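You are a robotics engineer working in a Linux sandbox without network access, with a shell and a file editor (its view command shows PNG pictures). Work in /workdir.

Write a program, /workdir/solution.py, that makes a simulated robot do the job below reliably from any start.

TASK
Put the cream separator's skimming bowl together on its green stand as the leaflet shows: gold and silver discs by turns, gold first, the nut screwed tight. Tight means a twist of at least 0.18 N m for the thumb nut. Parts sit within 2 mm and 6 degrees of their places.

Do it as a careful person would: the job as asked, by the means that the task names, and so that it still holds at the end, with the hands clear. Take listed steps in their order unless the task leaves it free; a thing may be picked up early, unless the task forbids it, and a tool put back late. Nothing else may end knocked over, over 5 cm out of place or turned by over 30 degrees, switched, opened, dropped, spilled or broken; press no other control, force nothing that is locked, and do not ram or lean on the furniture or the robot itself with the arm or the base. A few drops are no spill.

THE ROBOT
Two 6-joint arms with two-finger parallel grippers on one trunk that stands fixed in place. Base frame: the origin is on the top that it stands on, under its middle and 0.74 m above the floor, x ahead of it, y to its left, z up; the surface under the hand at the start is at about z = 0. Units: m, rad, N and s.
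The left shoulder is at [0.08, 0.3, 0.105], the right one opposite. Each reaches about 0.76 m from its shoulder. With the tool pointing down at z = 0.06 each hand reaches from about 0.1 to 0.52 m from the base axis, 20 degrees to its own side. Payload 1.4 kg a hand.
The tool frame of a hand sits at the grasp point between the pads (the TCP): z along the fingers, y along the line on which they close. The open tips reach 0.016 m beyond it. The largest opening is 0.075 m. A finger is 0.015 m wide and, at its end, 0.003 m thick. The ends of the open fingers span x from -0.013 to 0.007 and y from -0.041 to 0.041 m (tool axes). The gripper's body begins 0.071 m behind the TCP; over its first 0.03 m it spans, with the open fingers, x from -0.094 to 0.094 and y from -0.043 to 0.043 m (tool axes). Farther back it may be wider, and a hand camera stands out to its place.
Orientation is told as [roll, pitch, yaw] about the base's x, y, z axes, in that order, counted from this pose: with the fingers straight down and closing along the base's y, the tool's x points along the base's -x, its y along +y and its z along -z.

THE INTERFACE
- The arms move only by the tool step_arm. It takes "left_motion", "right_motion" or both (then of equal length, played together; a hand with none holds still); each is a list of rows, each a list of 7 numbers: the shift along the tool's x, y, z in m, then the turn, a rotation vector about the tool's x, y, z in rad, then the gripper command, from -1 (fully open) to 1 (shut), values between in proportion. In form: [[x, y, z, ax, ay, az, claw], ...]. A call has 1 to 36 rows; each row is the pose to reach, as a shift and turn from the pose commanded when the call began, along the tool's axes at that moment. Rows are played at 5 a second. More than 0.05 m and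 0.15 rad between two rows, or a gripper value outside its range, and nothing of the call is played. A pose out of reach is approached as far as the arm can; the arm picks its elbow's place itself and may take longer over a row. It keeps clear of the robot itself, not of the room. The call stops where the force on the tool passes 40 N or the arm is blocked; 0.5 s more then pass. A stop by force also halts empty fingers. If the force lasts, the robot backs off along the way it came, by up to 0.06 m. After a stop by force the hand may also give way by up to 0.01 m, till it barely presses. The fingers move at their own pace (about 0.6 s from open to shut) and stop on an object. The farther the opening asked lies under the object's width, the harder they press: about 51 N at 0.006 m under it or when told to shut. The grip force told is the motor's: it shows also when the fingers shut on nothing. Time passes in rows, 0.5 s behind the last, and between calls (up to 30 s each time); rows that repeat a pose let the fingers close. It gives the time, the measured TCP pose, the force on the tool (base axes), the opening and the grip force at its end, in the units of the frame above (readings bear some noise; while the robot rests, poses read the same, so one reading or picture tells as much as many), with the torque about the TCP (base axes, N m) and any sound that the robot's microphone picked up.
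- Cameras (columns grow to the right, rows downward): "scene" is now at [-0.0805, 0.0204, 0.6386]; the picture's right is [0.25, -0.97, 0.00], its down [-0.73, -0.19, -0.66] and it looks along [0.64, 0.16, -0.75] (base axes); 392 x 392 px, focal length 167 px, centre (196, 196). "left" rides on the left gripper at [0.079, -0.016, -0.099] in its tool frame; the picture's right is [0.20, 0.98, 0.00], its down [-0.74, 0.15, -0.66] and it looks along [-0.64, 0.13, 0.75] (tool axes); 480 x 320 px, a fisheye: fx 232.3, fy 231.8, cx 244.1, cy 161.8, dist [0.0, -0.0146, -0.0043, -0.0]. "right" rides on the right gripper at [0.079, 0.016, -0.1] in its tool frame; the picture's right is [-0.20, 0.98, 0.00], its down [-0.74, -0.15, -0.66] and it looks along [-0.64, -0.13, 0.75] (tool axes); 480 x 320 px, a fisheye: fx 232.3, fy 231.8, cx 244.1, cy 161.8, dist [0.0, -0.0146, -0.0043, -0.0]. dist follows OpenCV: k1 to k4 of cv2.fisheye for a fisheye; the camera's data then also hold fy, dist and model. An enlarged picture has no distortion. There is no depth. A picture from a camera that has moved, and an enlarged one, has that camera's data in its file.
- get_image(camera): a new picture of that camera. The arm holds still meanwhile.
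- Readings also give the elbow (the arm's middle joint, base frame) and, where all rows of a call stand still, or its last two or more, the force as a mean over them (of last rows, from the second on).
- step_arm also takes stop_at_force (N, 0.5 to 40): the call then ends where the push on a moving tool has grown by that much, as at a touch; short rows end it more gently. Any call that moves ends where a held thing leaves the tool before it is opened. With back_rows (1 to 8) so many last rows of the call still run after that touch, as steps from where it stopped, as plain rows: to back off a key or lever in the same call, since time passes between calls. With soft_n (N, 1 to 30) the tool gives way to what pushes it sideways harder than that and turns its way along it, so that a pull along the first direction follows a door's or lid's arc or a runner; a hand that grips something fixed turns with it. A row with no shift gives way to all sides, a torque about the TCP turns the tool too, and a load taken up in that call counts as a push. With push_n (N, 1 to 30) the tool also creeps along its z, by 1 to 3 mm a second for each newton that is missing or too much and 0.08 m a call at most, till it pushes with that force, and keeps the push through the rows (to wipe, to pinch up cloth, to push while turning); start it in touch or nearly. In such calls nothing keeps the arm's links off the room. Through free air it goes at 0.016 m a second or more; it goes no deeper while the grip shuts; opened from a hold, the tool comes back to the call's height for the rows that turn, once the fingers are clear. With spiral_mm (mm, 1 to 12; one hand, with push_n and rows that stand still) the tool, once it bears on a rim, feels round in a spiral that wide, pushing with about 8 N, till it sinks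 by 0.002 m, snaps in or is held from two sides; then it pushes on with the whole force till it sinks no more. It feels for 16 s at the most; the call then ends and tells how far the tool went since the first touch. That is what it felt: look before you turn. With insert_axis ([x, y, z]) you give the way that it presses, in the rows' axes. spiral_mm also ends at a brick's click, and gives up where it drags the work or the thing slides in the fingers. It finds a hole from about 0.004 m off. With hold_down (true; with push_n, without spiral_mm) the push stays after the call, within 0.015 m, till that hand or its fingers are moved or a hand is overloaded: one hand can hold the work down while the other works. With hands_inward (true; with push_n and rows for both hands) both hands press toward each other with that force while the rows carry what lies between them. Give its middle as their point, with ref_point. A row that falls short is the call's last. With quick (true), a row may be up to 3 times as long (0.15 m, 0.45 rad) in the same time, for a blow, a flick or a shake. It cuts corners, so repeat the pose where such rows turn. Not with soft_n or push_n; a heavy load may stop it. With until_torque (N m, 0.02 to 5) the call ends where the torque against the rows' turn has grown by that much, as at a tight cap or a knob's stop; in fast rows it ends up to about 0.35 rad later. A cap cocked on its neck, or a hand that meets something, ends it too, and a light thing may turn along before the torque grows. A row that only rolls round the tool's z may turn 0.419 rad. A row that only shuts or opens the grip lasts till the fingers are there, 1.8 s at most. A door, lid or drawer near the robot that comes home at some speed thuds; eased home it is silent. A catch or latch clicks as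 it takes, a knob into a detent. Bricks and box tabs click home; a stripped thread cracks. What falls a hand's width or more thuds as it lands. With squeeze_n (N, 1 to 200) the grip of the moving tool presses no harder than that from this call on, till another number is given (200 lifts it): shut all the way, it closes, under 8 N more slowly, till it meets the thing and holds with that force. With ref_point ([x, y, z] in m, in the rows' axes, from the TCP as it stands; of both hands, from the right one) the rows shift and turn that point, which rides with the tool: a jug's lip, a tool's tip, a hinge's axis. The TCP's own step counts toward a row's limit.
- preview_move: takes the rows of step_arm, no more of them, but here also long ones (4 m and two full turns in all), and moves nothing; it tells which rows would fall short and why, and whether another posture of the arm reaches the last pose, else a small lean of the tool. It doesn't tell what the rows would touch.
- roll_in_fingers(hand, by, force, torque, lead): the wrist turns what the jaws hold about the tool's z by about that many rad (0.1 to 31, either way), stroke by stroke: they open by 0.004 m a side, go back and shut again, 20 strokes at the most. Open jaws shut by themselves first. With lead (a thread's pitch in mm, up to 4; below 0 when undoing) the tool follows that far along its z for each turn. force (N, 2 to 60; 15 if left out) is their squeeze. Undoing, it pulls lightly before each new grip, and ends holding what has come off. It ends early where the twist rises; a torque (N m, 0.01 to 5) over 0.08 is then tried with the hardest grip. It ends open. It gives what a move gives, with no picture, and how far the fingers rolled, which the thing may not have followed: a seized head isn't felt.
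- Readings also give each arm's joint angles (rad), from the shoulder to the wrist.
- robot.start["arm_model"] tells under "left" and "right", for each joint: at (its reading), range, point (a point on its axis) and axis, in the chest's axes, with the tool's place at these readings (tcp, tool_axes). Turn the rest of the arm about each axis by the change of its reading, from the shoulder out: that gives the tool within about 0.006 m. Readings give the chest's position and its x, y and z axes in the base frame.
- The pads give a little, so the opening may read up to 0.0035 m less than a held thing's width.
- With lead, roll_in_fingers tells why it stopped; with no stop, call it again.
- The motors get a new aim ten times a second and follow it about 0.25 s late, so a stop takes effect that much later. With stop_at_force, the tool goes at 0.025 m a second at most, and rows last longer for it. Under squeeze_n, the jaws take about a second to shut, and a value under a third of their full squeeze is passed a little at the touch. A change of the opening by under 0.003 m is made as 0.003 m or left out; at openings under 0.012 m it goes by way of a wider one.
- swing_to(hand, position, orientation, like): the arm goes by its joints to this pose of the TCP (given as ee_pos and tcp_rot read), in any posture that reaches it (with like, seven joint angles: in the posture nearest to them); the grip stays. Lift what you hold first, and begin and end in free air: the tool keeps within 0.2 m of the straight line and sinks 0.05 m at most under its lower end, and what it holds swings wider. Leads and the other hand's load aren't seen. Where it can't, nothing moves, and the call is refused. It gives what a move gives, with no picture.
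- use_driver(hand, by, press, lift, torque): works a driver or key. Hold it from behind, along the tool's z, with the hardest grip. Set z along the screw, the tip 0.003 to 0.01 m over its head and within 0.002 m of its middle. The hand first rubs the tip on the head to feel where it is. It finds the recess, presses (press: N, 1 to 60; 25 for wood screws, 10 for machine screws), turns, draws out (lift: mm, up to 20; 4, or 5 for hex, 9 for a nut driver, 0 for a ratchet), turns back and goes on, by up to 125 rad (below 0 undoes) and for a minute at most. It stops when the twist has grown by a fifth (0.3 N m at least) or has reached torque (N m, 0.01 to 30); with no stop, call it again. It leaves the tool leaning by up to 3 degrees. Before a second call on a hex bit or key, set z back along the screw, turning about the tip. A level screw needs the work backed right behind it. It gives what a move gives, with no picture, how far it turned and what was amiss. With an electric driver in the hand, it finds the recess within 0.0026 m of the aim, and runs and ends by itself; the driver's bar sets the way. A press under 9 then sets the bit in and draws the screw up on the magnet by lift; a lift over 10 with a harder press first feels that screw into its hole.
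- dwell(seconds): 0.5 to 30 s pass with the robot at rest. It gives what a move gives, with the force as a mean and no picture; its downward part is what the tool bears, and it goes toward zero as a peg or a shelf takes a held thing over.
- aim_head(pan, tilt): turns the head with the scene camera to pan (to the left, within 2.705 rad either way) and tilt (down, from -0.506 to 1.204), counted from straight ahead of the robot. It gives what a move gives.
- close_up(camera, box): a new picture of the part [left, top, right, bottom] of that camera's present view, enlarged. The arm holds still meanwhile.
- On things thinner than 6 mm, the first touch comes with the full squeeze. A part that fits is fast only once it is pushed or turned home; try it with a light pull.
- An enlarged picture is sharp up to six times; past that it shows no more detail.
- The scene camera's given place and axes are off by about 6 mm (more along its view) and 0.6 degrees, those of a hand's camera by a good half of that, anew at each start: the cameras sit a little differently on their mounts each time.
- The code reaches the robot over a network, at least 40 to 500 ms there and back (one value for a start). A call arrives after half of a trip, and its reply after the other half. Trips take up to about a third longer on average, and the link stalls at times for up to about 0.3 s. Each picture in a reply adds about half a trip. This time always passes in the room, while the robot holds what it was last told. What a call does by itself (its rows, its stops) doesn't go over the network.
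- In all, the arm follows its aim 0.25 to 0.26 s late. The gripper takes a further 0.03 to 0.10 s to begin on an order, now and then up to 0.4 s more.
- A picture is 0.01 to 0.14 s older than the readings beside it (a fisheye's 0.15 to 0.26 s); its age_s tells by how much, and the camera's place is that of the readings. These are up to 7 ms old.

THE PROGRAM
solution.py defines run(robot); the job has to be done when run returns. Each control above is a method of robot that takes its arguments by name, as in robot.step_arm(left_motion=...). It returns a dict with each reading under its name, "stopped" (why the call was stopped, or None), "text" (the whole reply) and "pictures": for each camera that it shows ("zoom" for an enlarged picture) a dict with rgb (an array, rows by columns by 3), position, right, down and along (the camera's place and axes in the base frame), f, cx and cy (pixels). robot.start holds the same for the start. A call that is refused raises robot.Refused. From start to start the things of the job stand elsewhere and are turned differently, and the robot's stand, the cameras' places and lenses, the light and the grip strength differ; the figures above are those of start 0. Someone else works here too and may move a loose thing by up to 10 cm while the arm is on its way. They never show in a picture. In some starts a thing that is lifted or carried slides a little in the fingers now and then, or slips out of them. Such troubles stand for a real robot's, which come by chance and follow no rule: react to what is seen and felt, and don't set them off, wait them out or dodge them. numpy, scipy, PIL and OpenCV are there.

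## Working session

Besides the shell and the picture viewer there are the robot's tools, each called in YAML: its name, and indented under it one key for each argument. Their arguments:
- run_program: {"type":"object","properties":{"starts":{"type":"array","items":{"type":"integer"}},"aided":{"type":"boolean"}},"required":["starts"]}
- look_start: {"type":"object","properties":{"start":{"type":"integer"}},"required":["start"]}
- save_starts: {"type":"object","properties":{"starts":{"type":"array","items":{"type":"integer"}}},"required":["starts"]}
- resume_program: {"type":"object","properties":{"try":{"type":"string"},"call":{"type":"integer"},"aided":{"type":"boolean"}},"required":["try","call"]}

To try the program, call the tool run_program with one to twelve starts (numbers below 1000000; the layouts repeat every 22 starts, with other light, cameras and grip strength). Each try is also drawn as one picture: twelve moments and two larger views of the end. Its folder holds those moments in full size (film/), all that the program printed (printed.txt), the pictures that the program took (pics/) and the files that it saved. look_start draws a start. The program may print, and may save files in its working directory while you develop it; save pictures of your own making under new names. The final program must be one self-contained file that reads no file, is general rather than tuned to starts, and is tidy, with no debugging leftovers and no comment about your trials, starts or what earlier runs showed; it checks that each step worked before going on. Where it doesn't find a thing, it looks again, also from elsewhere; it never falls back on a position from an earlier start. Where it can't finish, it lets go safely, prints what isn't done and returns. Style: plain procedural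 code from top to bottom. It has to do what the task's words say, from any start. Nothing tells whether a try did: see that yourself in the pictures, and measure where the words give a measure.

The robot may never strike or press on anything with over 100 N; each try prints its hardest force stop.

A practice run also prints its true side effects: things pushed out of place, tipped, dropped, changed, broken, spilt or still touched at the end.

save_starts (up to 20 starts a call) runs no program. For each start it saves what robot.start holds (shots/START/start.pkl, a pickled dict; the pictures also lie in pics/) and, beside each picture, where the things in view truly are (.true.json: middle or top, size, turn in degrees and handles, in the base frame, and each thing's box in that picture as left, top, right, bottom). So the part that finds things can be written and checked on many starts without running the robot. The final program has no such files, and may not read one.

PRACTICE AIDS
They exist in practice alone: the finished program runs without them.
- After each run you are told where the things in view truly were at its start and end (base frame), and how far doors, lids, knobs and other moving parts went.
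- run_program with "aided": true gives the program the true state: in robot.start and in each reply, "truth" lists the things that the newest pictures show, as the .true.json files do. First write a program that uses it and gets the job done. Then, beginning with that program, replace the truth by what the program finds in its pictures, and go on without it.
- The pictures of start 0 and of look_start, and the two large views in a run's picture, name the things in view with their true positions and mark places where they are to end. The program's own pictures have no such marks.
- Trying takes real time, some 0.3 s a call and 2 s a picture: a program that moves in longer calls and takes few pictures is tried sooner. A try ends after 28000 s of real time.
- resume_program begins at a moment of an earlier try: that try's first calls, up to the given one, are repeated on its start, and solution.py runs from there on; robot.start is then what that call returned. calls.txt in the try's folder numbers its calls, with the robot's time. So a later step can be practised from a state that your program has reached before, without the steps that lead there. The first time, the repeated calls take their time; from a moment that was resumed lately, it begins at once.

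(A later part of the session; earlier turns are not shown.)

run_program:
  starts: [76,77,36,39,42,43]

```text
start 76: the program ran to its end; ended at 559 s after 277 calls; force stops 0; side effects: none; picture: runs/030_start76/film.png
truly, at the start (base frame, m): bowl stand middle [0.413, 0.052, 0.061], turned 70.0 degrees; rubber ring middle [0.257, -0.207, 0.02], turned -87.0 degrees; distributor middle [0.352, -0.202, 0.037], turned -87.0 degrees; studded disc middle [0.268, 0.298, 0.026], turned -87.0 degrees; plain disc middle [0.363, 0.212, 0.026], turned -47.0 degrees; studded disc middle [0.453, 0.217, 0.026], turned -7.0 degrees; plain disc middle [0.273, 0.208, 0.026], turned 33.0 degrees; studded disc middle [0.196, -0.086, 0.012], turned 112.0 degrees; plain disc middle [0.448, 0.307, 0.026], turned 113.0 degrees; studded disc middle [0.358, 0.302, 0.026], turned 153.0 degrees; plain disc middle [0.299, -0.102, 0.016], turned -23.0 degrees; dividing disc middle [0.417, -0.168, 0.023], turned 92.0 degrees; bowl hood middle [0.406, -0.303, 0.042], turned -119.0 degrees; thumb nut middle [0.321, -0.285, 0.015], turned -87.0 degrees; disc board middle [0.361, 0.257, 0.019], turned -87.0 degrees; hood board middle [0.346, -0.198, 0.019], turned -87.0 degrees
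truly, at the end (base frame, m): bowl stand middle [0.414, 0.052, 0.061], turned 70.0 degrees; studded disc middle [0.414, 0.052, 0.066], turned -150.0 degrees; plain disc middle [0.414, 0.052, 0.055], turned -63.0 degrees; studded disc middle [0.414, 0.052, 0.059], turned -29.0 degrees; plain disc middle [0.414, 0.052, 0.069], turned 2.0 degrees; plain disc middle [0.414, 0.053, 0.062], turned 68.0 degrees; studded disc middle [0.414, 0.052, 0.052], turned 119.0 degrees; bowl hood middle [0.413, 0.052, 0.074], turned -78.0 degrees; thumb nut middle [0.414, 0.052, 0.115], turned -93.0 degrees; green t-shirt middle [0.442, 0.518, 0.038], its own corners (two of the hem, then the upper outer ends) [[0.372, 0.519, 0.006], [0.429, 0.518, 0.005], [0.469, 0.424, 0.005], [0.382, 0.6, 0.009]], the middle of its top edge [0.534, 0.512, 0.006], 21% lying open; wash pan middle [0.435, 0.515, 0.038], turned -90.0 degrees; disc board middle [0.361, 0.257, 0.019], turned -87.0 degrees; hood board middle [0.346, -0.198, 0.019], turned -87.0 degrees
The bowl is together and its nut is tight.

start 77: the program ran to its end; ended at 617 s after 300 calls; force stops 0; side effects: none; picture: runs/030_start77/film.png
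truly, at the start (base frame, m): bowl stand middle [0.407, 0.027, 0.061], turned 81.0 degrees; rubber ring middle [0.287, -0.214, 0.02], turned -90.0 degrees; distributor middle [0.382, -0.214, 0.037], turned -90.0 degrees; studded disc middle [0.268, 0.309, 0.026], turned -91.0 degrees; plain disc middle [0.357, 0.217, 0.026], turned -51.0 degrees; studded disc middle [0.447, 0.216, 0.026], turned -11.0 degrees; plain disc middle [0.267, 0.219, 0.026], turned 29.0 degrees; studded disc middle [0.287, -0.124, 0.026], turned 70.0 degrees; plain disc middle [0.448, 0.306, 0.026], turned 109.0 degrees; studded disc middle [0.358, 0.307, 0.026], turned 149.0 degrees; plain disc middle [0.377, -0.124, 0.026], turned -170.0 degrees; dividing disc middle [0.467, -0.124, 0.033], turned -90.0 degrees; bowl hood middle [0.487, -0.309, 0.042], turned 133.0 degrees; thumb nut middle [0.319, -0.298, 0.015], turned 80.0 degrees; disc board middle [0.358, 0.262, 0.019], turned -91.0 degrees; hood board middle [0.377, -0.21, 0.019], turned -90.0 degrees
truly, at the end (base frame, m): bowl stand middle [0.41, 0.025, 0.061], turned 79.0 degrees; studded disc middle [0.411, 0.025, 0.073], turned -160.0 degrees; plain disc middle [0.41, 0.025, 0.062], turned -73.0 degrees; studded disc middle [0.41, 0.025, 0.059], turned -36.0 degrees; plain disc middle [0.41, 0.025, 0.055], turned 4.0 degrees; plain disc middle [0.411, 0.025, 0.076], turned 62.0 degrees; studded disc middle [0.41, 0.026, 0.066], turned 111.0 degrees; dividing disc middle [0.411, 0.025, 0.087], turned -121.0 degrees; bowl hood middle [0.41, 0.025, 0.074], turned 174.0 degrees; thumb nut middle [0.41, 0.025, 0.115], turned 79.0 degrees; green t-shirt middle [0.442, 0.518, 0.038], its own corners (two of the hem, then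 the upper outer ends) [[0.372, 0.519, 0.006], [0.429, 0.518, 0.005], [0.469, 0.424, 0.005], [0.382, 0.6, 0.009]], the middle of its top edge [0.534, 0.512, 0.006], 21% lying open; wash pan middle [0.435, 0.515, 0.038], turned -90.0 degrees; disc board middle [0.358, 0.262, 0.019], turned -91.0 degrees; hood board middle [0.377, -0.21, 0.019], turned -90.0 degrees
The bowl is together and its nut is tight.

start 36: the program ran to its end; ended at 434 s after 197 calls; force stops 0; side effects: skim disc4 is still touched; picture: runs/030_start36/film.png
truly, at the start (base frame, m): bowl stand middle [0.426, 0.028, 0.061], turned 72.0 degrees; rubber ring middle [0.242, -0.212, 0.02], turned -94.0 degrees; distributor middle [0.342, -0.205, 0.037], turned 88.0 degrees; studded disc middle [0.276, 0.303, 0.026], turned -89.0 degrees; plain disc middle [0.367, 0.214, 0.026], turned -49.0 degrees; studded disc middle [0.457, 0.215, 0.026], turned -9.0 degrees; plain disc middle [0.277, 0.213, 0.026], turned 31.0 degrees; studded disc middle [0.177, -0.207, 0.012], turned -85.0 degrees; plain disc middle [0.456, 0.305, 0.026], turned 111.0 degrees; studded disc middle [0.366, 0.304, 0.026], turned 151.0 degrees; plain disc middle [0.338, -0.128, 0.026], turned -174.0 degrees; dividing disc middle [0.427, -0.135, 0.033], turned -94.0 degrees; bowl hood middle [0.411, -0.259, 0.042], turned -88.0 degrees; thumb nut middle [0.296, -0.297, 0.015], turned -94.0 degrees; disc board middle [0.366, 0.259, 0.019], turned -89.0 degrees; hood board middle [0.332, -0.214, 0.019], turned -94.0 degrees
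truly, at the end (base frame, m): bowl stand middle [0.36, 0.036, 0.061], turned 70.0 degrees; rubber ring middle [0.36, 0.036, 0.039], turned -73.0 degrees; distributor middle [0.36, 0.037, 0.07], turned 108.0 degrees; studded disc middle [0.36, 0.038, 0.066], turned -162.0 degrees; plain disc middle [0.361, 0.037, 0.062], turned -75.0 degrees; studded disc middle [0.361, 0.038, 0.059], turned -39.0 degrees; plain disc middle [0.277, 0.213, 0.026], turned 31.0 degrees; studded disc middle [0.19, -0.211, 0.197], turned -86.0 degrees; plain disc middle [0.36, 0.038, 0.069], turned 58.0 degrees; studded disc middle [0.361, 0.037, 0.052], turned 108.0 degrees; plain disc middle [0.361, 0.037, 0.055], turned -160.0 degrees; dividing disc middle [0.427, -0.135, 0.033], turned -94.0 degrees; bowl hood middle [0.41, -0.259, 0.042], turned -88.0 degrees; thumb nut middle [0.295, -0.297, 0.015], turned -94.0 degrees; hood board middle [0.331, -0.214, 0.019], turned -94.0 degrees; green t-shirt middle [0.442, 0.518, 0.038], its own corners (two of the hem, then the upper outer ends) [[0.372, 0.519, 0.006], [0.429, 0.518, 0.005], [0.469, 0.424, 0.005], [0.382, 0.6, 0.009]], the middle of its top edge [0.534, 0.512, 0.006], 21% lying open
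Trying again: the stand is not where it was
Trying again: a pose was out of reach
Stopped: a pose was out of reach. Not done: disc, disc, divider, hood, nut
The right hand could not be taken aside: a pose was out of reach

start 39: the program ran to its end; ended at 608 s after 299 calls; force stops 0; side effects: none; picture: runs/030_start39/film.png
truly, at the start (base frame, m): bowl stand middle [0.437, 0.076, 0.061], turned -87.0 degrees; rubber ring middle [0.287, -0.164, 0.02], turned -90.0 degrees; distributor middle [0.397, -0.176, 0.037], turned 112.0 degrees; studded disc middle [0.287, 0.353, 0.026], turned -90.0 degrees; plain disc middle [0.377, 0.263, 0.026], turned -50.0 degrees; studded disc middle [0.467, 0.263, 0.026], turned -10.0 degrees; plain disc middle [0.266, 0.21, 0.014], turned -145.0 degrees; studded disc middle [0.297, 0.01, 0.008], turned 15.0 degrees; plain disc middle [0.467, 0.353, 0.026], turned 110.0 degrees; studded disc middle [0.377, 0.353, 0.026], turned 150.0 degrees; plain disc middle [0.331, -0.076, 0.016], turned 37.0 degrees; dividing disc middle [0.467, -0.074, 0.033], turned -90.0 degrees; bowl hood middle [0.491, -0.249, 0.042], turned 9.0 degrees; thumb nut middle [0.347, -0.245, 0.015], turned -90.0 degrees; disc board middle [0.377, 0.308, 0.019], turned -90.0 degrees; hood board middle [0.377, -0.16, 0.019], turned -90.0 degrees
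truly, at the end (base frame, m): bowl stand middle [0.437, 0.075, 0.061], turned -87.0 degrees; studded disc middle [0.438, 0.076, 0.066], turned -153.0 degrees; plain disc middle [0.438, 0.075, 0.062], turned -75.0 degrees; studded disc middle [0.438, 0.075, 0.059], turned -33.0 degrees; plain disc middle [0.438, 0.076, 0.069], turned -104.0 degrees; studded disc middle [0.438, 0.075, 0.073], turned 38.0 degrees; plain disc middle [0.437, 0.075, 0.055], turned 72.0 degrees; studded disc middle [0.437, 0.075, 0.052], turned 109.0 degrees; dividing disc middle [0.438, 0.075, 0.087], turned -126.0 degrees; bowl hood middle [0.438, 0.075, 0.074], turned 40.0 degrees; thumb nut middle [0.437, 0.075, 0.115], turned -83.0 degrees; green t-shirt middle [0.442, 0.568, 0.038], its own corners (two of the hem, then the upper outer ends) [[0.372, 0.569, 0.006], [0.429, 0.568, 0.005], [0.469, 0.474, 0.005], [0.382, 0.65, 0.009]], the middle of its top edge [0.534, 0.562, 0.006], 21% lying open; wash pan middle [0.435, 0.565, 0.038], turned -90.0 degrees; disc board middle [0.377, 0.308, 0.019], turned -90.0 degrees; hood board middle [0.377, -0.16, 0.019], turned -90.0 degrees
The bowl is together and its nut is tight.

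start 42: the program ran to its end; ended at 371 s after 159 calls; force stops 0; side effects: skim disc0 is still touched; picture: runs/030_start42/film.png
truly, at the start (base frame, m): bowl stand middle [0.388, 0.049, 0.061], turned 98.0 degrees; rubber ring middle [0.287, -0.214, 0.02], turned -90.0 degrees; distributor middle [0.382, -0.214, 0.037], turned -90.0 degrees; studded disc middle [0.235, 0.309, 0.014], turned -172.0 degrees; plain disc middle [0.377, 0.213, 0.026], turned -50.0 degrees; studded disc middle [0.467, 0.213, 0.026], turned -10.0 degrees; plain disc middle [0.287, 0.213, 0.026], turned 30.0 degrees; studded disc middle [0.223, -0.118, 0.013], turned 116.0 degrees; plain disc middle [0.467, 0.303, 0.026], turned 110.0 degrees; studded disc middle [0.377, 0.303, 0.026], turned 150.0 degrees; plain disc middle [0.321, -0.147, 0.016], turned -88.0 degrees; dividing disc middle [0.467, -0.124, 0.033], turned -90.0 degrees; bowl hood middle [0.526, -0.289, 0.039], turned -130.0 degrees; thumb nut middle [0.361, -0.276, 0.015], turned -10.0 degrees; disc board middle [0.377, 0.258, 0.019], turned -90.0 degrees; hood board middle [0.377, -0.21, 0.019], turned -90.0 degrees
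truly, at the end (base frame, m): bowl stand middle [0.388, 0.049, 0.061], turned 98.0 degrees; studded disc middle [0.235, 0.314, 0.019], turned -168.0 degrees; plain disc middle [0.388, 0.049, 0.055], turned -69.0 degrees; studded disc middle [0.388, 0.049, 0.052], turned -34.0 degrees; plain disc middle [0.389, 0.049, 0.069], turned 7.0 degrees; plain disc middle [0.389, 0.049, 0.062], turned 63.0 degrees; studded disc middle [0.389, 0.049, 0.059], turned 100.0 degrees; plain disc middle [0.32, -0.147, 0.016], turned -88.0 degrees; dividing disc middle [0.466, -0.124, 0.033], turned -90.0 degrees; bowl hood middle [0.526, -0.289, 0.039], turned -130.0 degrees; thumb nut middle [0.36, -0.276, 0.015], turned -10.0 degrees; disc board middle [0.377, 0.258, 0.019], turned -90.0 degrees; wash pan middle [0.435, 0.515, 0.038], turned -90.0 degrees; green t-shirt middle [0.442, 0.518, 0.038], its own corners (two of the hem, then the upper outer ends) [[0.372, 0.519, 0.006], [0.429, 0.518, 0.005], [0.469, 0.424, 0.005], [0.382, 0.6, 0.009]], the middle of its top edge [0.534, 0.512, 0.006], 21% lying open; hood board middle [0.376, -0.21, 0.019], turned -90.0 degrees
Trying again: a pose was out of reach
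Stopped: a pose was out of reach. Not done: disc, disc, divider, hood, nut
The left hand could not be taken aside: a pose was out of reach

start 43: the program ran to its end; ended at 587 s after 303 calls; force stops 0; side effects: none; picture: runs/030_start43/film.png
truly, at the start (base frame, m): bowl stand middle [0.407, 0.013, 0.061], turned -6.0 degrees; rubber ring middle [0.264, -0.219, 0.02], turned -89.0 degrees; distributor middle [0.346, -0.225, 0.037], turned 62.0 degrees; studded disc middle [0.267, 0.308, 0.026], turned -91.0 degrees; plain disc middle [0.355, 0.216, 0.026], turned -51.0 degrees; studded disc middle [0.445, 0.215, 0.026], turned -11.0 degrees; plain disc middle [0.265, 0.218, 0.026], turned 29.0 degrees; studded disc middle [0.23, -0.061, 0.008], turned -157.0 degrees; plain disc middle [0.507, 0.312, 0.013], turned -60.0 degrees; studded disc middle [0.357, 0.306, 0.026], turned 149.0 degrees; plain disc middle [0.352, -0.127, 0.026], turned -169.0 degrees; dividing disc middle [0.442, -0.125, 0.033], turned -89.0 degrees; bowl hood middle [0.509, -0.275, 0.039], turned -73.0 degrees; thumb nut middle [0.326, -0.299, 0.015], turned -89.0 degrees; disc board middle [0.356, 0.261, 0.019], turned -91.0 degrees; hood board middle [0.354, -0.213, 0.019], turned -89.0 degrees
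truly, at the end (base frame, m): bowl stand middle [0.407, 0.013, 0.061], turned -6.0 degrees; rubber ring middle [0.407, 0.014, 0.038], turned -63.0 degrees; studded disc middle [0.407, 0.014, 0.066], turned -163.0 degrees; plain disc middle [0.407, 0.014, 0.062], turned -74.0 degrees; studded disc middle [0.407, 0.014, 0.059], turned -36.0 degrees; plain disc middle [0.407, 0.013, 0.069], turned -10.0 degrees; plain disc middle [0.407, 0.014, 0.076], turned -113.0 degrees; studded disc middle [0.408, 0.013, 0.052], turned 109.0 degrees; bowl hood middle [0.408, 0.013, 0.074], turned -37.0 degrees; thumb nut middle [0.407, 0.013, 0.115], turned -85.0 degrees; green t-shirt middle [0.442, 0.518, 0.038], its own corners (two of the hem, then the upper outer ends) [[0.372, 0.519, 0.006], [0.429, 0.518, 0.005], [0.469, 0.424, 0.005], [0.382, 0.6, 0.009]], the middle of its top edge [0.534, 0.512, 0.006], 21% lying open; wash pan middle [0.435, 0.515, 0.038], turned -90.0 degrees; disc board middle [0.356, 0.261, 0.019], turned -91.0 degrees; hood board middle [0.354, -0.213, 0.019], turned -89.0 degrees
The bowl is together and its nut is tight.
```

```bash
cd /workdir; cmp solution.py final.py && echo same; tail -22 runs/030_start36/calls.txt | tr '\n' ';'; echo; tail -22 runs/030_start42/calls.txt | tr '\n' ';'; cat src/f_plan.py src/d_look.py
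```

```text
same
176 398.2 s close_up;177 400.2 s step_arm;178 401.2 s step_arm;179 402.6 s step_arm;180 402.7 s close_up;181 408.9 s step_arm;182 413.5 s step_arm;183 413.6 s close_up;184 418.8 s step_arm;185 418.9 s close_up;186 422.5 s step_arm;187 422.6 s close_up;188 424.1 s step_arm;189 425.5 s step_arm;190 426.9 s step_arm;191 428.1 s step_arm;192 429.0 s step_arm;193 429.8 s step_arm;194 430.7 s step_arm;195 431.7 s step_arm;196 432.7 s step_arm;197 433.7 s step_arm;
138 331.3 s step_arm;139 334.7 s step_arm;140 335.1 s close_up;141 338.3 s step_arm;142 338.7 s close_up;143 341.3 s step_arm;144 342.7 s step_arm;145 344.4 s step_arm;146 344.9 s close_up;147 351.6 s step_arm;148 352.1 s close_up;149 357.2 s step_arm;150 357.8 s close_up;151 359.8 s step_arm;152 362.0 s step_arm;153 363.4 s step_arm;154 364.5 s step_arm;155 365.7 s step_arm;156 366.9 s step_arm;157 368.1 s step_arm;158 369.3 s step_arm;159 370.5 s step_arm;

# ---------------------------------------------------------------- planning grips

# How each kind of part is gripped: its width there, the opening to come down with, the top of the gripped band, the
# heights that the fingertips may take (the best first), how far its middle lies aside of the fingers, the tool's leans
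# in degrees, and the squeeze. The ring is pinched by its wall, leaning far so that the inner finger passes the spindle.
LEANS = (10, 15, 20, 25, 30, 35, 40, 45, 50)
GRIPS = {
    "ring": {"width": 0.0047, "opening": 0.02, "band": 0.005, "tips": (0.0005,), "aside": (-0.02965, 0.02965),
             "leans": (40, 45), "squeeze": 15},
    "distributor": {"width": 0.021, "opening": 0.042, "band": 0.05, "tips": (0.018, 0.03), "aside": (0,),
                    "leans": LEANS, "squeeze": 25},
    "disc": {"width": 0.054, "opening": 0.065, "band": 0.0015, "tips": (-0.0075, -0.005, -0.003, -0.0015, 0.0), "aside": (0,),
             "leans": LEANS, "squeeze": 20},
    "divider": {"width": 0.027, "opening": 0.045, "band": 0.028, "tips": (0.016,), "aside": (0,),
                "leans": LEANS, "squeeze": 20},
    "hood": {"width": 0.063, "opening": 0.075, "band": 0.036, "tips": (0.014, 0.022), "aside": (0,),
             "leans": LEANS, "squeeze": 30},
    "nut": {"width": 0.0294, "opening": 0.045, "band": 0.012, "tips": (0.003,), "aside": (0,),
            "leans": LEANS, "squeeze": 20},
}
OVER_SPINDLE = SPINDLE_TOP + 0.009

# A grip of less merit than this would bring the hand up against something.
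LEAST_MERIT = -7

# A fallen part is gripped across its foot, with this point of the tool, and passed to the other hand at this place.
PAD = np.array([-0.001, 0, 0.008])
MEETING = np.array([0.3, 0, 0.23])


def hand_points(opening, width):
    """Points on the fingers, open and closed, on the gripper's body and on its camera, in the tool's frame."""
    fingers = finger_points(opening)
    points = [fingers.reshape(-1, 3), (fingers[:, :, :2] + fingers[:, :, 2:]).reshape(-1, 3) / 2,
              finger_points(width)[:, :2].reshape(-1, 3)]
    points.append([(x, y, z) for x in (-0.09, -0.04, 0.012) for y in (-0.045, 0, 0.045) for z in (-0.071, -0.13)])
    points.append([(x, y, z) for x in (0.06, 0.08, 0.098) for y in (-0.033, -0.011, 0.011, 0.033) for z in (-0.085, -0.12)])
    return np.vstack(points)


def solid(points):
    """The planes that bound these points."""
    return np.unique(ConvexHull(points).equations.round(5), axis=0)


def block_points(block):
    """The corners of a block that stands on the table."""
    corners = np.array([(x, y, z) for x in (-0.5, 0.5) for y in (-0.5, 0.5) for z in (-1, 1)]) * block["size"]
    return corners @ turn_about(2, block["yaw"]).T + [*block["middle"], 0]


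def ground_solid(block):
    """A surface that the fingertips may touch but not enter: touching it counts as being well clear."""
    planes = solid(block_points(block))
    top = planes[:, 2] > 0.5
    planes[top] = 3 * planes[top] + [0, 0, 0, 0.004]
    return planes[planes[:, 2] > -0.5]


def clearance(scene, body, poses, part, grip):
    """How far the hand stays in each pose from everything round the body, bar the part that it takes or holds."""
    hand = hand_points(grip["opening"], grip["width"])
    points = np.array([carried(pose, hand) for pose in poses])
    near = [thing for thing in scene["parts"] + scene["pegs"] if thing is not part and apart(thing, body) < 0.19]
    near += [scene["stand"]] * bool(apart(scene["stand"], body) > 0.03)
    solids = [np.array([[0, 0, 3, 0.004]])] + [ground_solid(block) for block in scene["blocks"]]
    solids += [solid(corners) for corners in scene["walls"] + [surface_points(thing) for thing in near]]
    gaps = [(points @ planes[:, :3].T + planes[:, 3]).max(axis=-1) for planes in solids]
    gaps.append(np.maximum(room_at(scene, points) - 0.005, points[..., 2] - WALL_HEIGHT))
    return np.min(gaps, axis=0).min(axis=-1)


def heading(yaw):
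    return np.array([np.cos(yaw), np.sin(yaw), 0])


def top_grip(kind, toward, lean, tips, aside):
    """A grip from the part's top side. A grip holds the tool's pose in a frame on the part's axis, and where that
    frame's x points toward."""
    depth, axes = GRIPS[kind]["band"] - tips, tool_axes(0, lean)
    ahead = min(0.004, depth * (1 / np.tan(lean) - np.tan(lean)) / 2)
    return dict(GRIPS[kind], tool=make_pose([-ahead, -aside, tips] - axes @ CORNER, axes), toward=toward, aside=aside,
                at_foot=False, press=0.003 * (kind == "disc" and tips > -0.004))


def foot_grip(part, axes):
    """A grip across the part's foot, with the tool as nearly along these axes as that allows."""
    toward, width = np.cross(axes[:, 1], part["axis"]), 2 * radius_of(part)
    along = axes[:, 2] @ frame_about(part["axis"], toward)
    axes, band = tool_axes(0, np.arctan2(along[0], -along[2])), 0.007 if part["kind"] in ("hood", "nut") else 0.001
    return {"tool": make_pose(UP * band - axes @ PAD, axes), "toward": toward, "aside": 0, "at_foot": True, "press": 0,
            "width": width, "opening": min(WIDEST, width + 0.013), "squeeze": 40}


def grip_pose(part, grip):
    return make_pose(part["foot"], frame_about(part["axis"], grip["toward"])) @ grip["tool"]


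def in_hand(pose, body, part, grip):
    """The body as a hand holds it that has this pose, with the part of the scene that it is and the grip on it."""
    return dict(moved(np.linalg.inv(pose), body), source=part, grip=grip)


def placing_pose(held, stand, yaw, height):
    """The tool's pose that has the held part in line with the spindle, with its foot at this height."""
    forward = -np.cross([0, 1, 0], held["axis"])
    axes = frame_about(stand["axis"], heading(yaw)) @ frame_about(held["axis"], -forward).T
    return make_pose(stand["foot"] + stand["axis"] * height - axes @ held["foot"], axes)


def plan_placing(arm, scene, held, lowest):
    """The best yaw to put a held part on with, and how good it is; below zero where there is none."""
    stand = scene["stand"]
    outward = outward_yaw(arm, stand["foot"])
    yaws = outward + np.radians(np.arange(-45, 46, 15))
    room = np.array([min(joint_room(arm, placing_pose(held, stand, yaw, height)) for height in (OVER_SPINDLE + 0.007, lowest))
                     for yaw in yaws])
    clear = clearance(scene, stand, [placing_pose(held, stand, yaw, lowest) for yaw in yaws], held["source"], held["grip"])
    merit = np.minimum(np.minimum((room - 0.03) / 0.1, (clear - 0.003) / 0.008), 1)
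    merit += np.clip(room, 0, 0.5) - 0.05 * np.abs(yaws - outward)
    return yaws[merit.argmax()], merit.max()


def turning_range(arm, stand, held):
    """The lowest and the highest yaw that the hand can turn the held nut to."""
    outward = outward_yaw(arm, stand["foot"])
    yaws = [yaw for yaw in outward + np.radians(np.arange(-80, 81, 5))
            if all(joint_room(arm, placing_pose(held, stand, yaw, height)) > 0.1 for height in (0.106, 0.12))]
    return min(yaws, default=outward), max(yaws, default=outward)


def grip_merit(arm, scene, part, grip, lowest):
    """How well a grip from the top side serves to put the part on; below zero where it does not."""
    held = in_hand(grip_pose(part, grip), part, part, grip)
    merit = plan_placing(arm, scene, held, lowest)[1]
    if merit < 0 or part["kind"] != "nut":
        return merit
    return merit + np.ptp(turning_range(arm, scene["stand"], held))


def top_grips(arm, scene, part, yaws, lowest):
    """The grips from the part's top side, each with its yaw and its merit."""
    kind, rules, choices = part["kind"], GRIPS[part["kind"]], []
    heights = rules["tips"] if apart(part, scene["stand"]) > 0.03 or is_fallen(part) else rules["tips"][-1:]
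    for lean, aside in itertools.product(np.radians(rules["leans"]), rules["aside"]):
        merit = grip_merit(arm, scene, part, top_grip(kind, heading(0), lean, heights[0], aside), lowest)
        for yaw, (rank, tips) in itertools.product(yaws, enumerate(heights if merit >= 0 else ())):
            choices.append((top_grip(kind, heading(yaw), lean, tips, aside), yaw, merit + (lean if aside else -lean) - 0.2 * rank))
    return choices


def foot_grips(part, yaws):
    """The grips for a fallen part, each with its yaw and its merit; the best leave its top side free."""
    tools = [(yaw, lean, tool_axes(yaw, lean)) for yaw in yaws for lean in np.radians(range(-10, 41, 10))]
    return [(foot_grip(part, axes), yaw, 2 * axes[:, 2] @ part["axis"] - abs(axes[:, 1] @ part["axis"]) - abs(lean - 0.35) - 1)
            for yaw, lean, axes in tools if abs(axes[:, 1] @ part["axis"]) < 0.3]


def plan_grip(arm, scene, part, lowest):
    """This hand's best grip on the part, and how good it is."""
    outward, grips, merits = outward_yaw(arm, part["foot"]), [], []
    yaws = outward + np.radians(np.arange(-100, 101, 10))
    failed = [yaw for hand, yaw in failures_with(scene, part) if hand == arm["hand"]]
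    choices = top_grips(arm, scene, part, yaws, lowest) if tilt_of(part) < 1.3 else []
    choices += foot_grips(part, yaws) if tilt_of(part) > 0.7 and part["kind"] != "ring" else []
    for grip, yaw, merit in choices:
        pose = grip_pose(part, grip)
        askew = 3 * max(0.0, abs(pose[2, 1]) - 0.25)
        room = min(joint_room(arm, pose), joint_room(arm, shifted(pose, 0.06 * UP)))
        tried = sum(0.2 + 0.4 * (abs(yaw - old) < 0.4) for old in failed)
        if room > 0.04:
            grips.append(dict(grip, yaw=yaw))
            merits.append(merit + min(room / 0.15, 1) - 0.15 * abs(yaw - outward) - askew - tried)
    if not grips:
        return None, -np.inf
    clear = clearance(scene, part, [grip_pose(part, grip) for grip in grips], part, grips[-1])
    merits = merits + np.minimum(clear - 0.004, 0) / 0.002
    return grips[merits.argmax()], merits.max()


def plan_meeting(giver, taker, scene, lowest):
    """The pose in which one hand offers its fallen part, and the grip for the other, a quarter turn from the first."""
    held, plans = giver["held"], []
    kind, upright = held["kind"], dict(held["source"], axis=UP)
    tips = GRIPS[kind]["tips"][0]
    lean = max(np.radians([20, 25, 30, 35, 40]),
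               key=lambda lean: grip_merit(taker, scene, upright, top_grip(kind, heading(0), lean, tips, 0), lowest) - lean)
    to_tool = np.linalg.inv(make_pose(held["foot"], frame_about(held["axis"], [0, 1, 0])))
    for angles in itertools.product(np.arange(50, 131, 20) * SIDE[taker["hand"]], range(20, 101, 20), range(0, 360, 15)):
        frame = make_pose(MEETING, Rotation.from_euler("ZYZ", angles, degrees=True).as_matrix())
        offer = frame @ to_tool
        room = min(joint_room(giver, shifted(offer, -offer[:3, 2] * back)) for back in (0, 0.05))
        for side in (-1, 1) if room > 0 else ():
            grip = top_grip(kind, side * frame[:3, 0], lean, tips, 0)
            pose = grip_pose(make_body(kind, MEETING, frame[:3, 2]), grip)
            plans.append((min(room, *(joint_room(taker, shifted(pose, frame[:3, 2] * back)) for back in (0, 0.1))), offer, grip))
    require(plans, f"the {kind} cannot be passed to the other hand")
    return max(plans, key=lambda plan: plan[0])[1:]


# ---------------------------------------------------------------- looking with a hand's camera

ANY_TILT = (0.0, 0.1, 0.2)


def finger_points(width):
    """For each finger and each of its sections, the section's corners in the tool's frame."""
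    return np.array([[[(x, side * (width * 500 + out), z) for x in (x0, x1) for out in (0, thick)]
                      for z, x0, x1, thick in FINGER] for side in (-1, 1)]) * 1e-3


def close_up(robot, arm, points, margin):
    """An enlarged picture from the hand's camera that takes in these points."""
    camera, (f, centre) = tool_pose(arm) @ arm["mount"], arm["lens"]
    rays = unit((points - camera[:3, 3]) @ camera[:3, :3])
    pixels = unit(rays[:, :2]) * np.arccos(rays[:, 2:]) * f + centre
    low = np.clip(pixels.min(axis=0) - margin, 0, [440, 280])
    high = np.clip(pixels.max(axis=0) + margin, low + 40, [480, 320])
    picture = robot.close_up(camera=arm["hand"], box=[int(n) for n in (*low, *high)])["pictures"]["zoom"]
    arm["joints"] = joints_for(arm["hand"], camera_pose(picture) @ np.linalg.inv(arm["given_mount"]))
    if arm["settled"]:
        lag = np.clip(joints_for(arm["hand"], arm["aim"]) - arm["joints"], -MOST_LAG, MOST_LAG)
        arm["lag"], arm["settled"] = 0.4 * arm["lag"] + 0.6 * lag, False
    return picture


def look(robot, arm, bodies, margin=12):
    """A view of these bodies, with the fingers masked out."""
    picture = close_up(robot, arm, np.vstack([surface_points(body) for body in bodies]), margin)
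    tool = tool_pose(arm)
    view = make_view(picture, tool @ arm["mount"])
    free = np.ones(view["free"].shape, np.uint8)
    for sections in project(view, carried(tool, finger_points(arm["width"]))):
        for pair in zip(sections, sections[1:]):
            hull = cv2.convexHull(np.clip(np.vstack(pair), -5000, 5000).astype(np.int32))
            cv2.fillConvexPoly(free, hull, 0)
    view["free"] = cv2.erode(free, np.ones((7, 7), np.uint8)) > 0
    return view


def find_fingertips(robot, arm):
    """How far from their given place the hand's camera sees the open fingertips; None if it does not see them."""
    points, ways = [], []
    for side in (-1, 1):
        tip = FINGERTIP * [1e-3, side * 1e-3, 1e-3] + [0, side * WIDEST / 2, 0]
        for a, b in zip(tip, tip[1:]):
            count = max(2, int(np.linalg.norm(b - a) / 0.0008))
            points += [a + (b - a) * (k + 0.5) / count for k in range(count)]
            ways += [unit(b - a)] * count
    points, ways = np.array(points), np.array(ways)
    view = make_view(close_up(robot, arm, carried(tool_pose(arm), points), 18), arm["given_mount"])
    sight = frame_about(unit(points.mean(axis=0) - view["eye"]), [1, 0, 0])
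    fits = []
    for shift in np.array(list(itertools.product(range(-4, 5), range(-4, 5), range(-6, 7, 2)))) * 0.0022 @ sight.T:
        for sigma in (14, 10, 7, 4, 2.5, 1.2, 1.2):
            pixels = project(view, points + shift)
            normals = unit(project(view, points + shift + 1e-4 * ways) - pixels)[:, ::-1] * [1, -1]
            offsets, strengths = edge_peaks(view, pixels, normals, int(2.5 * sigma) + 2)
            slopes = pixel_slopes(view, points + shift, normals)
            match = strengths * np.exp(-0.5 * (offsets / sigma) ** 2)
            share = match / (match.sum(axis=1, keepdims=True) + 0.15) / (8 * sigma ** 2)
            info = slopes.T @ (slopes * share.sum(axis=1, keepdims=True)) + np.eye(3) / 0.005 ** 2
            shift = shift + np.linalg.solve(info, slopes.T @ (share * offsets).sum(axis=1))
        fits.append((match.max(axis=1).mean(), shift))
    score, shift = max(fits, key=lambda fit: fit[0])
    trace("tips", arm, view, score=score * 100, shift=shift * 1e3)  #dev
    return shift if score > 0.72 else None


def calibrate_camera(robot, arm):
    """Corrects the camera's place on the hand, once it has seen the fingertips alike against two backgrounds."""
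    shifts = [find_fingertips(robot, arm)]
    for x, y in ((0.25, 0.25), (0.3, 0.12), (0.36, 0.22), (0.24, 0.14)):
        place = np.array([x, y * SIDE[arm["hand"]], 0.17])
        travel(robot, arm, raised(arm, make_pose(place, tool_axes(outward_yaw(arm, place) / 2, 0.1))))
        shifts = [shift for shift in shifts + [find_fingertips(robot, arm)] if shift is not None]
        agreeing = [shift for shift in shifts if np.linalg.norm(shift - shifts[-1]) < 0.0015]
        if len(agreeing) > 1:
            shifts = agreeing
            break
    if shifts:
        arm["mount"] = shifted(arm["given_mount"], -np.median(shifts, axis=0))


def best_fit(fits):
    return max(fits, key=lambda fit: fit.get("score", 0.0))


def refine_body(view, body, others=(), shift=0.02, tilt=0.15):
    """Fits again from a little higher and lower, as two edges close together are easily mistaken for each other."""
    return best_fit([fit_body(view, dict(body, foot=body["foot"] + body["axis"] * rise), others, 2.5, shift, tilt)
                     for rise in (-0.001, 0, 0.001)])


def find_body(view, body, others=(), reach=0.01, tilts=(0.0,), tilt=0.15):
    """The best fit of the body within reach of where it is thought to be."""
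    fits = []
    for depth in np.arange(-int(reach / 0.013), int(reach / 0.013) + 1) * 0.012:
        for axis in [axis for lean in tilts for axis in leaning(body["axis"], lean, 4)]:
            guess = dict(body, foot=body["foot"] + unit(body["foot"] - view["eye"]) * depth, axis=axis)
            fits += [fit_body(view, start, others, blur, tilt=tilt)
                     for start in likely_shifts(view, guess, others, reach, 2) for blur in (4.0, 9.0)]
    return refine_body(view, best_fit(fits or [body]), others, tilt=tilt)


def find_nearby(view, body, others):
    """Finds a body whose pose is well known; where it does not fit there, searches farther."""
    found = find_body(view, body, others, 0.006)
    return found if found["score"] > 0.62 else best_fit([found, find_body(view, body, others, 0.015, ANY_TILT)])


def learn_offsets(arm, body, known):
    """Corrects the joints' readings by a sighting of a thing that stands still, and gives the thing's new pose.

    known holds the thing's place as the head saw it, and its height if it stands upright on something."""
    hand, seen = arm["hand"], moved(np.linalg.inv(tool_pose(arm)), body)
    arm["sightings"].append((arm["joints"], seen, known))

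    def misfit(offsets):
        errors, places = [offsets / 0.03], {}
        for joints, sighting, thing in arm["sightings"][-30:]:
            world = moved(pose_at(hand, joints + offsets), sighting)
            places.setdefault(thing[:2], []).append(world["foot"][:2])
            if thing[2] is not None:
                errors += [world["axis"][:2] / 0.012, [(world["foot"][2] - thing[2]) / 0.001]]
        for place, found in places.items():
            errors += [(found - np.mean(found, axis=0)).ravel() / 0.001, (np.mean(found, axis=0) - place) / 0.008]
        return np.concatenate(errors)

    arm["offsets"] = least_squares(misfit, arm["offsets"], loss="soft_l1", f_scale=2.0, x_scale=0.03, max_nfev=6).x
    return moved(tool_pose(arm), seen)
```

View /workdir/runs/030_start36/film.png

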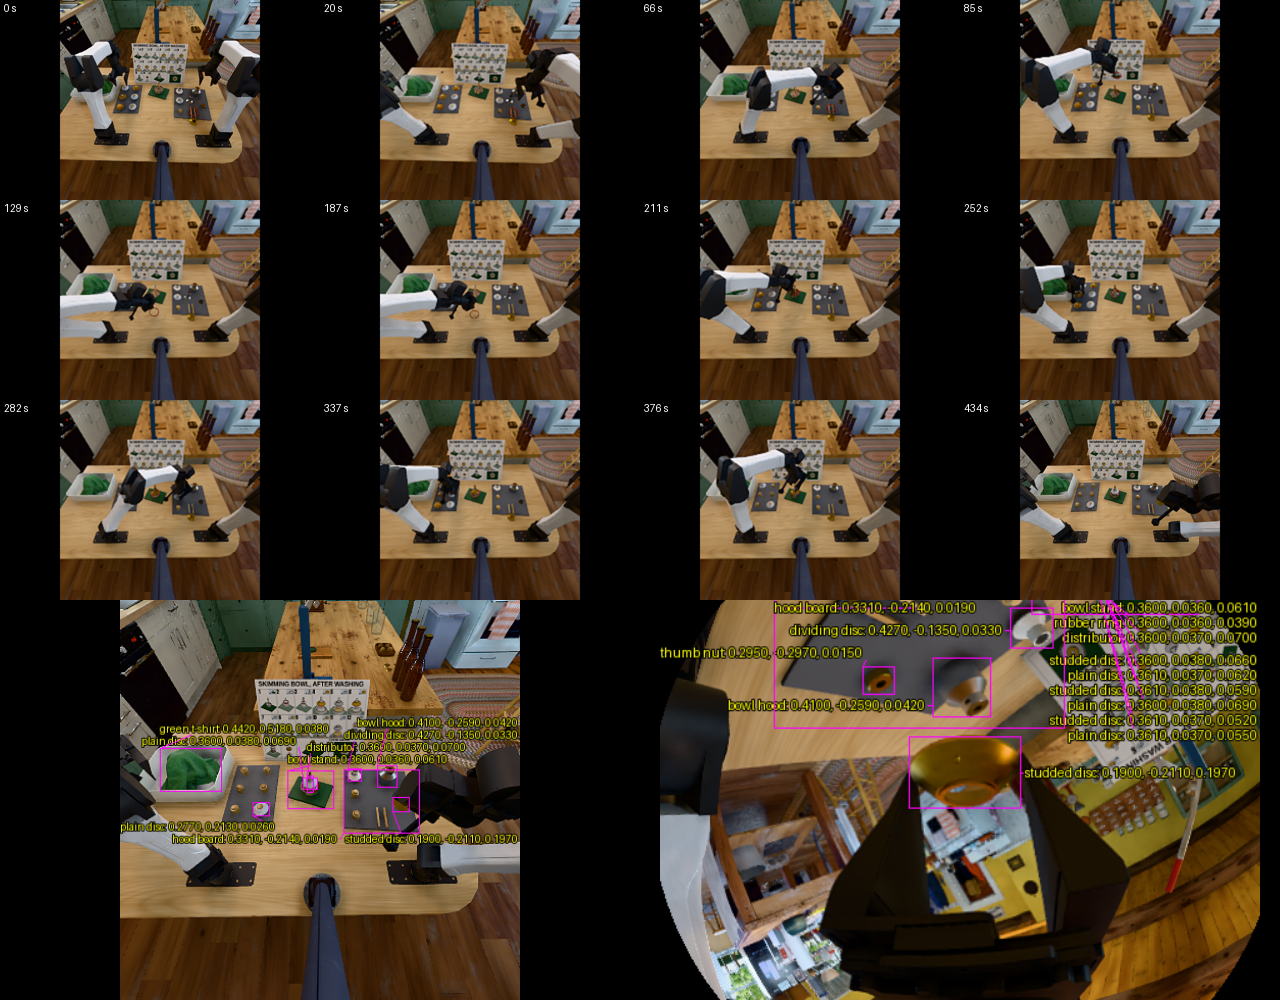

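View /workdir/runs/030_start42/film.png

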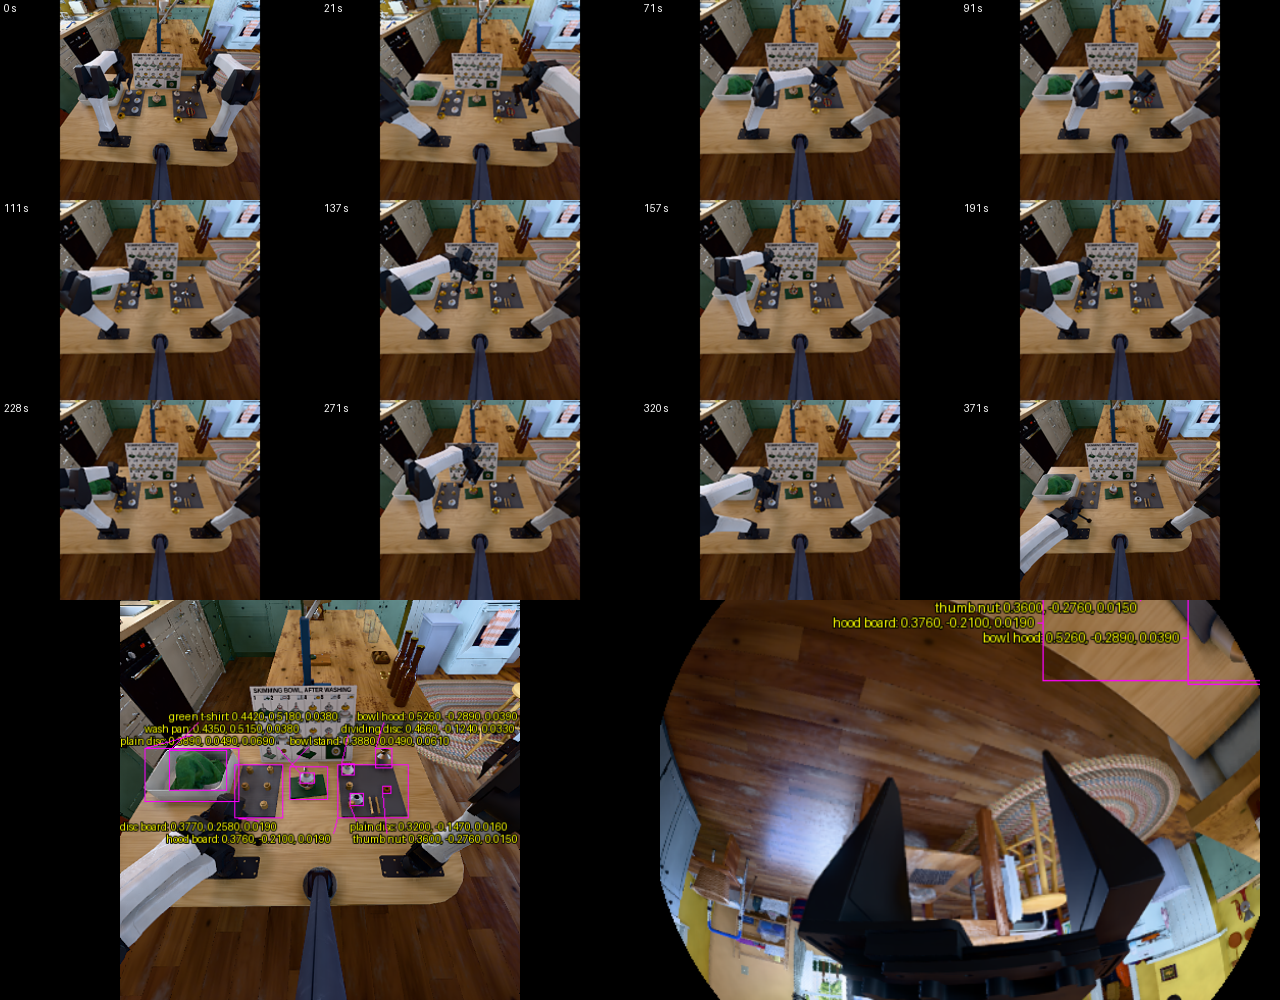

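```bash
cd /workdir; cat tmp/sol_dev.py; echo ------; cat build.py; echo -----; cat lg.sh; echo ----; cat tmp/ed.py; echo ----; cat tmp/pl2.py; grep -n "def " devtools.py
```

```text
import sys; sys.path.insert(0,'/workdir')
from devtools import *
import traceback
def run(robot):
    spy=Spy(robot)
    try: core.run(spy)
    except Exception: spy.say(traceback.format_exc())
    spy.save()
------
import glob,sys
src=''.join(open(f).read() for f in sorted(glob.glob('/workdir/src/[a-z]_*.py')))
open('/workdir/core.py','w').write(src)
open('/workdir/final.py','w').write(''.join(l for l in src.splitlines(True) if not l.rstrip().endswith('#dev')))
-----
#!/bin/bash
# lg.sh run [grep pattern]
grep -v -E "STATE|TEXT stopped" runs/$1/log.txt | grep -E "${2:-.}" | sed -E 's/ F \[[^]]*\]//; s/  +/ /g; s/\[ /[/g; s/ \]/]/g' | cut -c1-${3:-170}
----
def sub(p,*pairs):
    p='/workdir/src/'+p;s=open(p).read()
    for a,b in pairs:
        assert s.count(a)==1,(p,a,s.count(a))
        s=s.replace(a,b)
    open(p,'w').write(s)
----
import sys;sys.path.insert(0,'/workdir')
from devtools import *
from multiprocessing import Pool
core.trace=lambda *a,**k:0
class R: pass
SC=pickle.load(open('/workdir/tmp/scenes4.pkl','rb'))
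def job(s):
    r=R();r.start=pickle.load(open('/workdir/shots/0/start.pkl','rb'));arms=[make_arm(r,h) for h in SIDE]
    S=SC[s];o=[]
    for kind,metal,seat in STEPS:
        plans=[(*plan_grip(a,S,p,seat+FITS[kind]['drop']),a,p) for p in alike(S['parts'],kind,metal) for a in arms]
        g,m,a,p=max(plans,key=lambda x:x[1]);S['parts']=[q for q in S['parts'] if q is not p]
        lean=np.degrees(np.arctan2(g["tool"][0, 2], -g["tool"][2, 2]));tip=carried(g["tool"], CORNER)[2] * 1e3
        if m<1.2: o.append(f"{kind[:4]}:{a['hand'][0]}{m:.1f}/{lean:.0f}/{tip:.0f}/t{np.degrees(tilt_of(p)):.0f}")
    return f"{s} ({s%22}) "+' '.join(o)
if __name__=='__main__':
    with Pool(2) as p: print('\n'.join(p.map(job,range(110,132))))
6:def truth_of(s):
13:def scene_from_truth(T):
40:def draw(view,bodies,scale=2):
47:def montage(ims,cols,path,size=None):
55:    def __init__(s,robot):
58:    def __getattr__(s,name):
59:        def call(**k):
70:    def say(s,*a): print(f"[{s.n} {s.last.get('clock')}]",*a,file=s.f,flush=True)
71:    def trace(s,tag,arm=None,view=None,bodies=(),guess=None,**k):
85:    def snap(s,robot,arm,bodies,tag):
87:    def nut(s):
89:    def keep(s,state):
91:    def save(s,end=True):
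95:def review(e):
97:def which_layout(robot):
101:def pic_calls(run):
106:def load_pic(f):
110:    def __init__(s,run,call):
113:    def aim_head(s,**k): pass
114:    def close_up(s,**k): return dict(pictures=dict(zoom=load_pic(s.m[s.todo.pop(0)])))
115:def pano(run,call): return head_view(Replay(run,call),TABLE_MIDDLE)
116:def hand_view(run,call):
```

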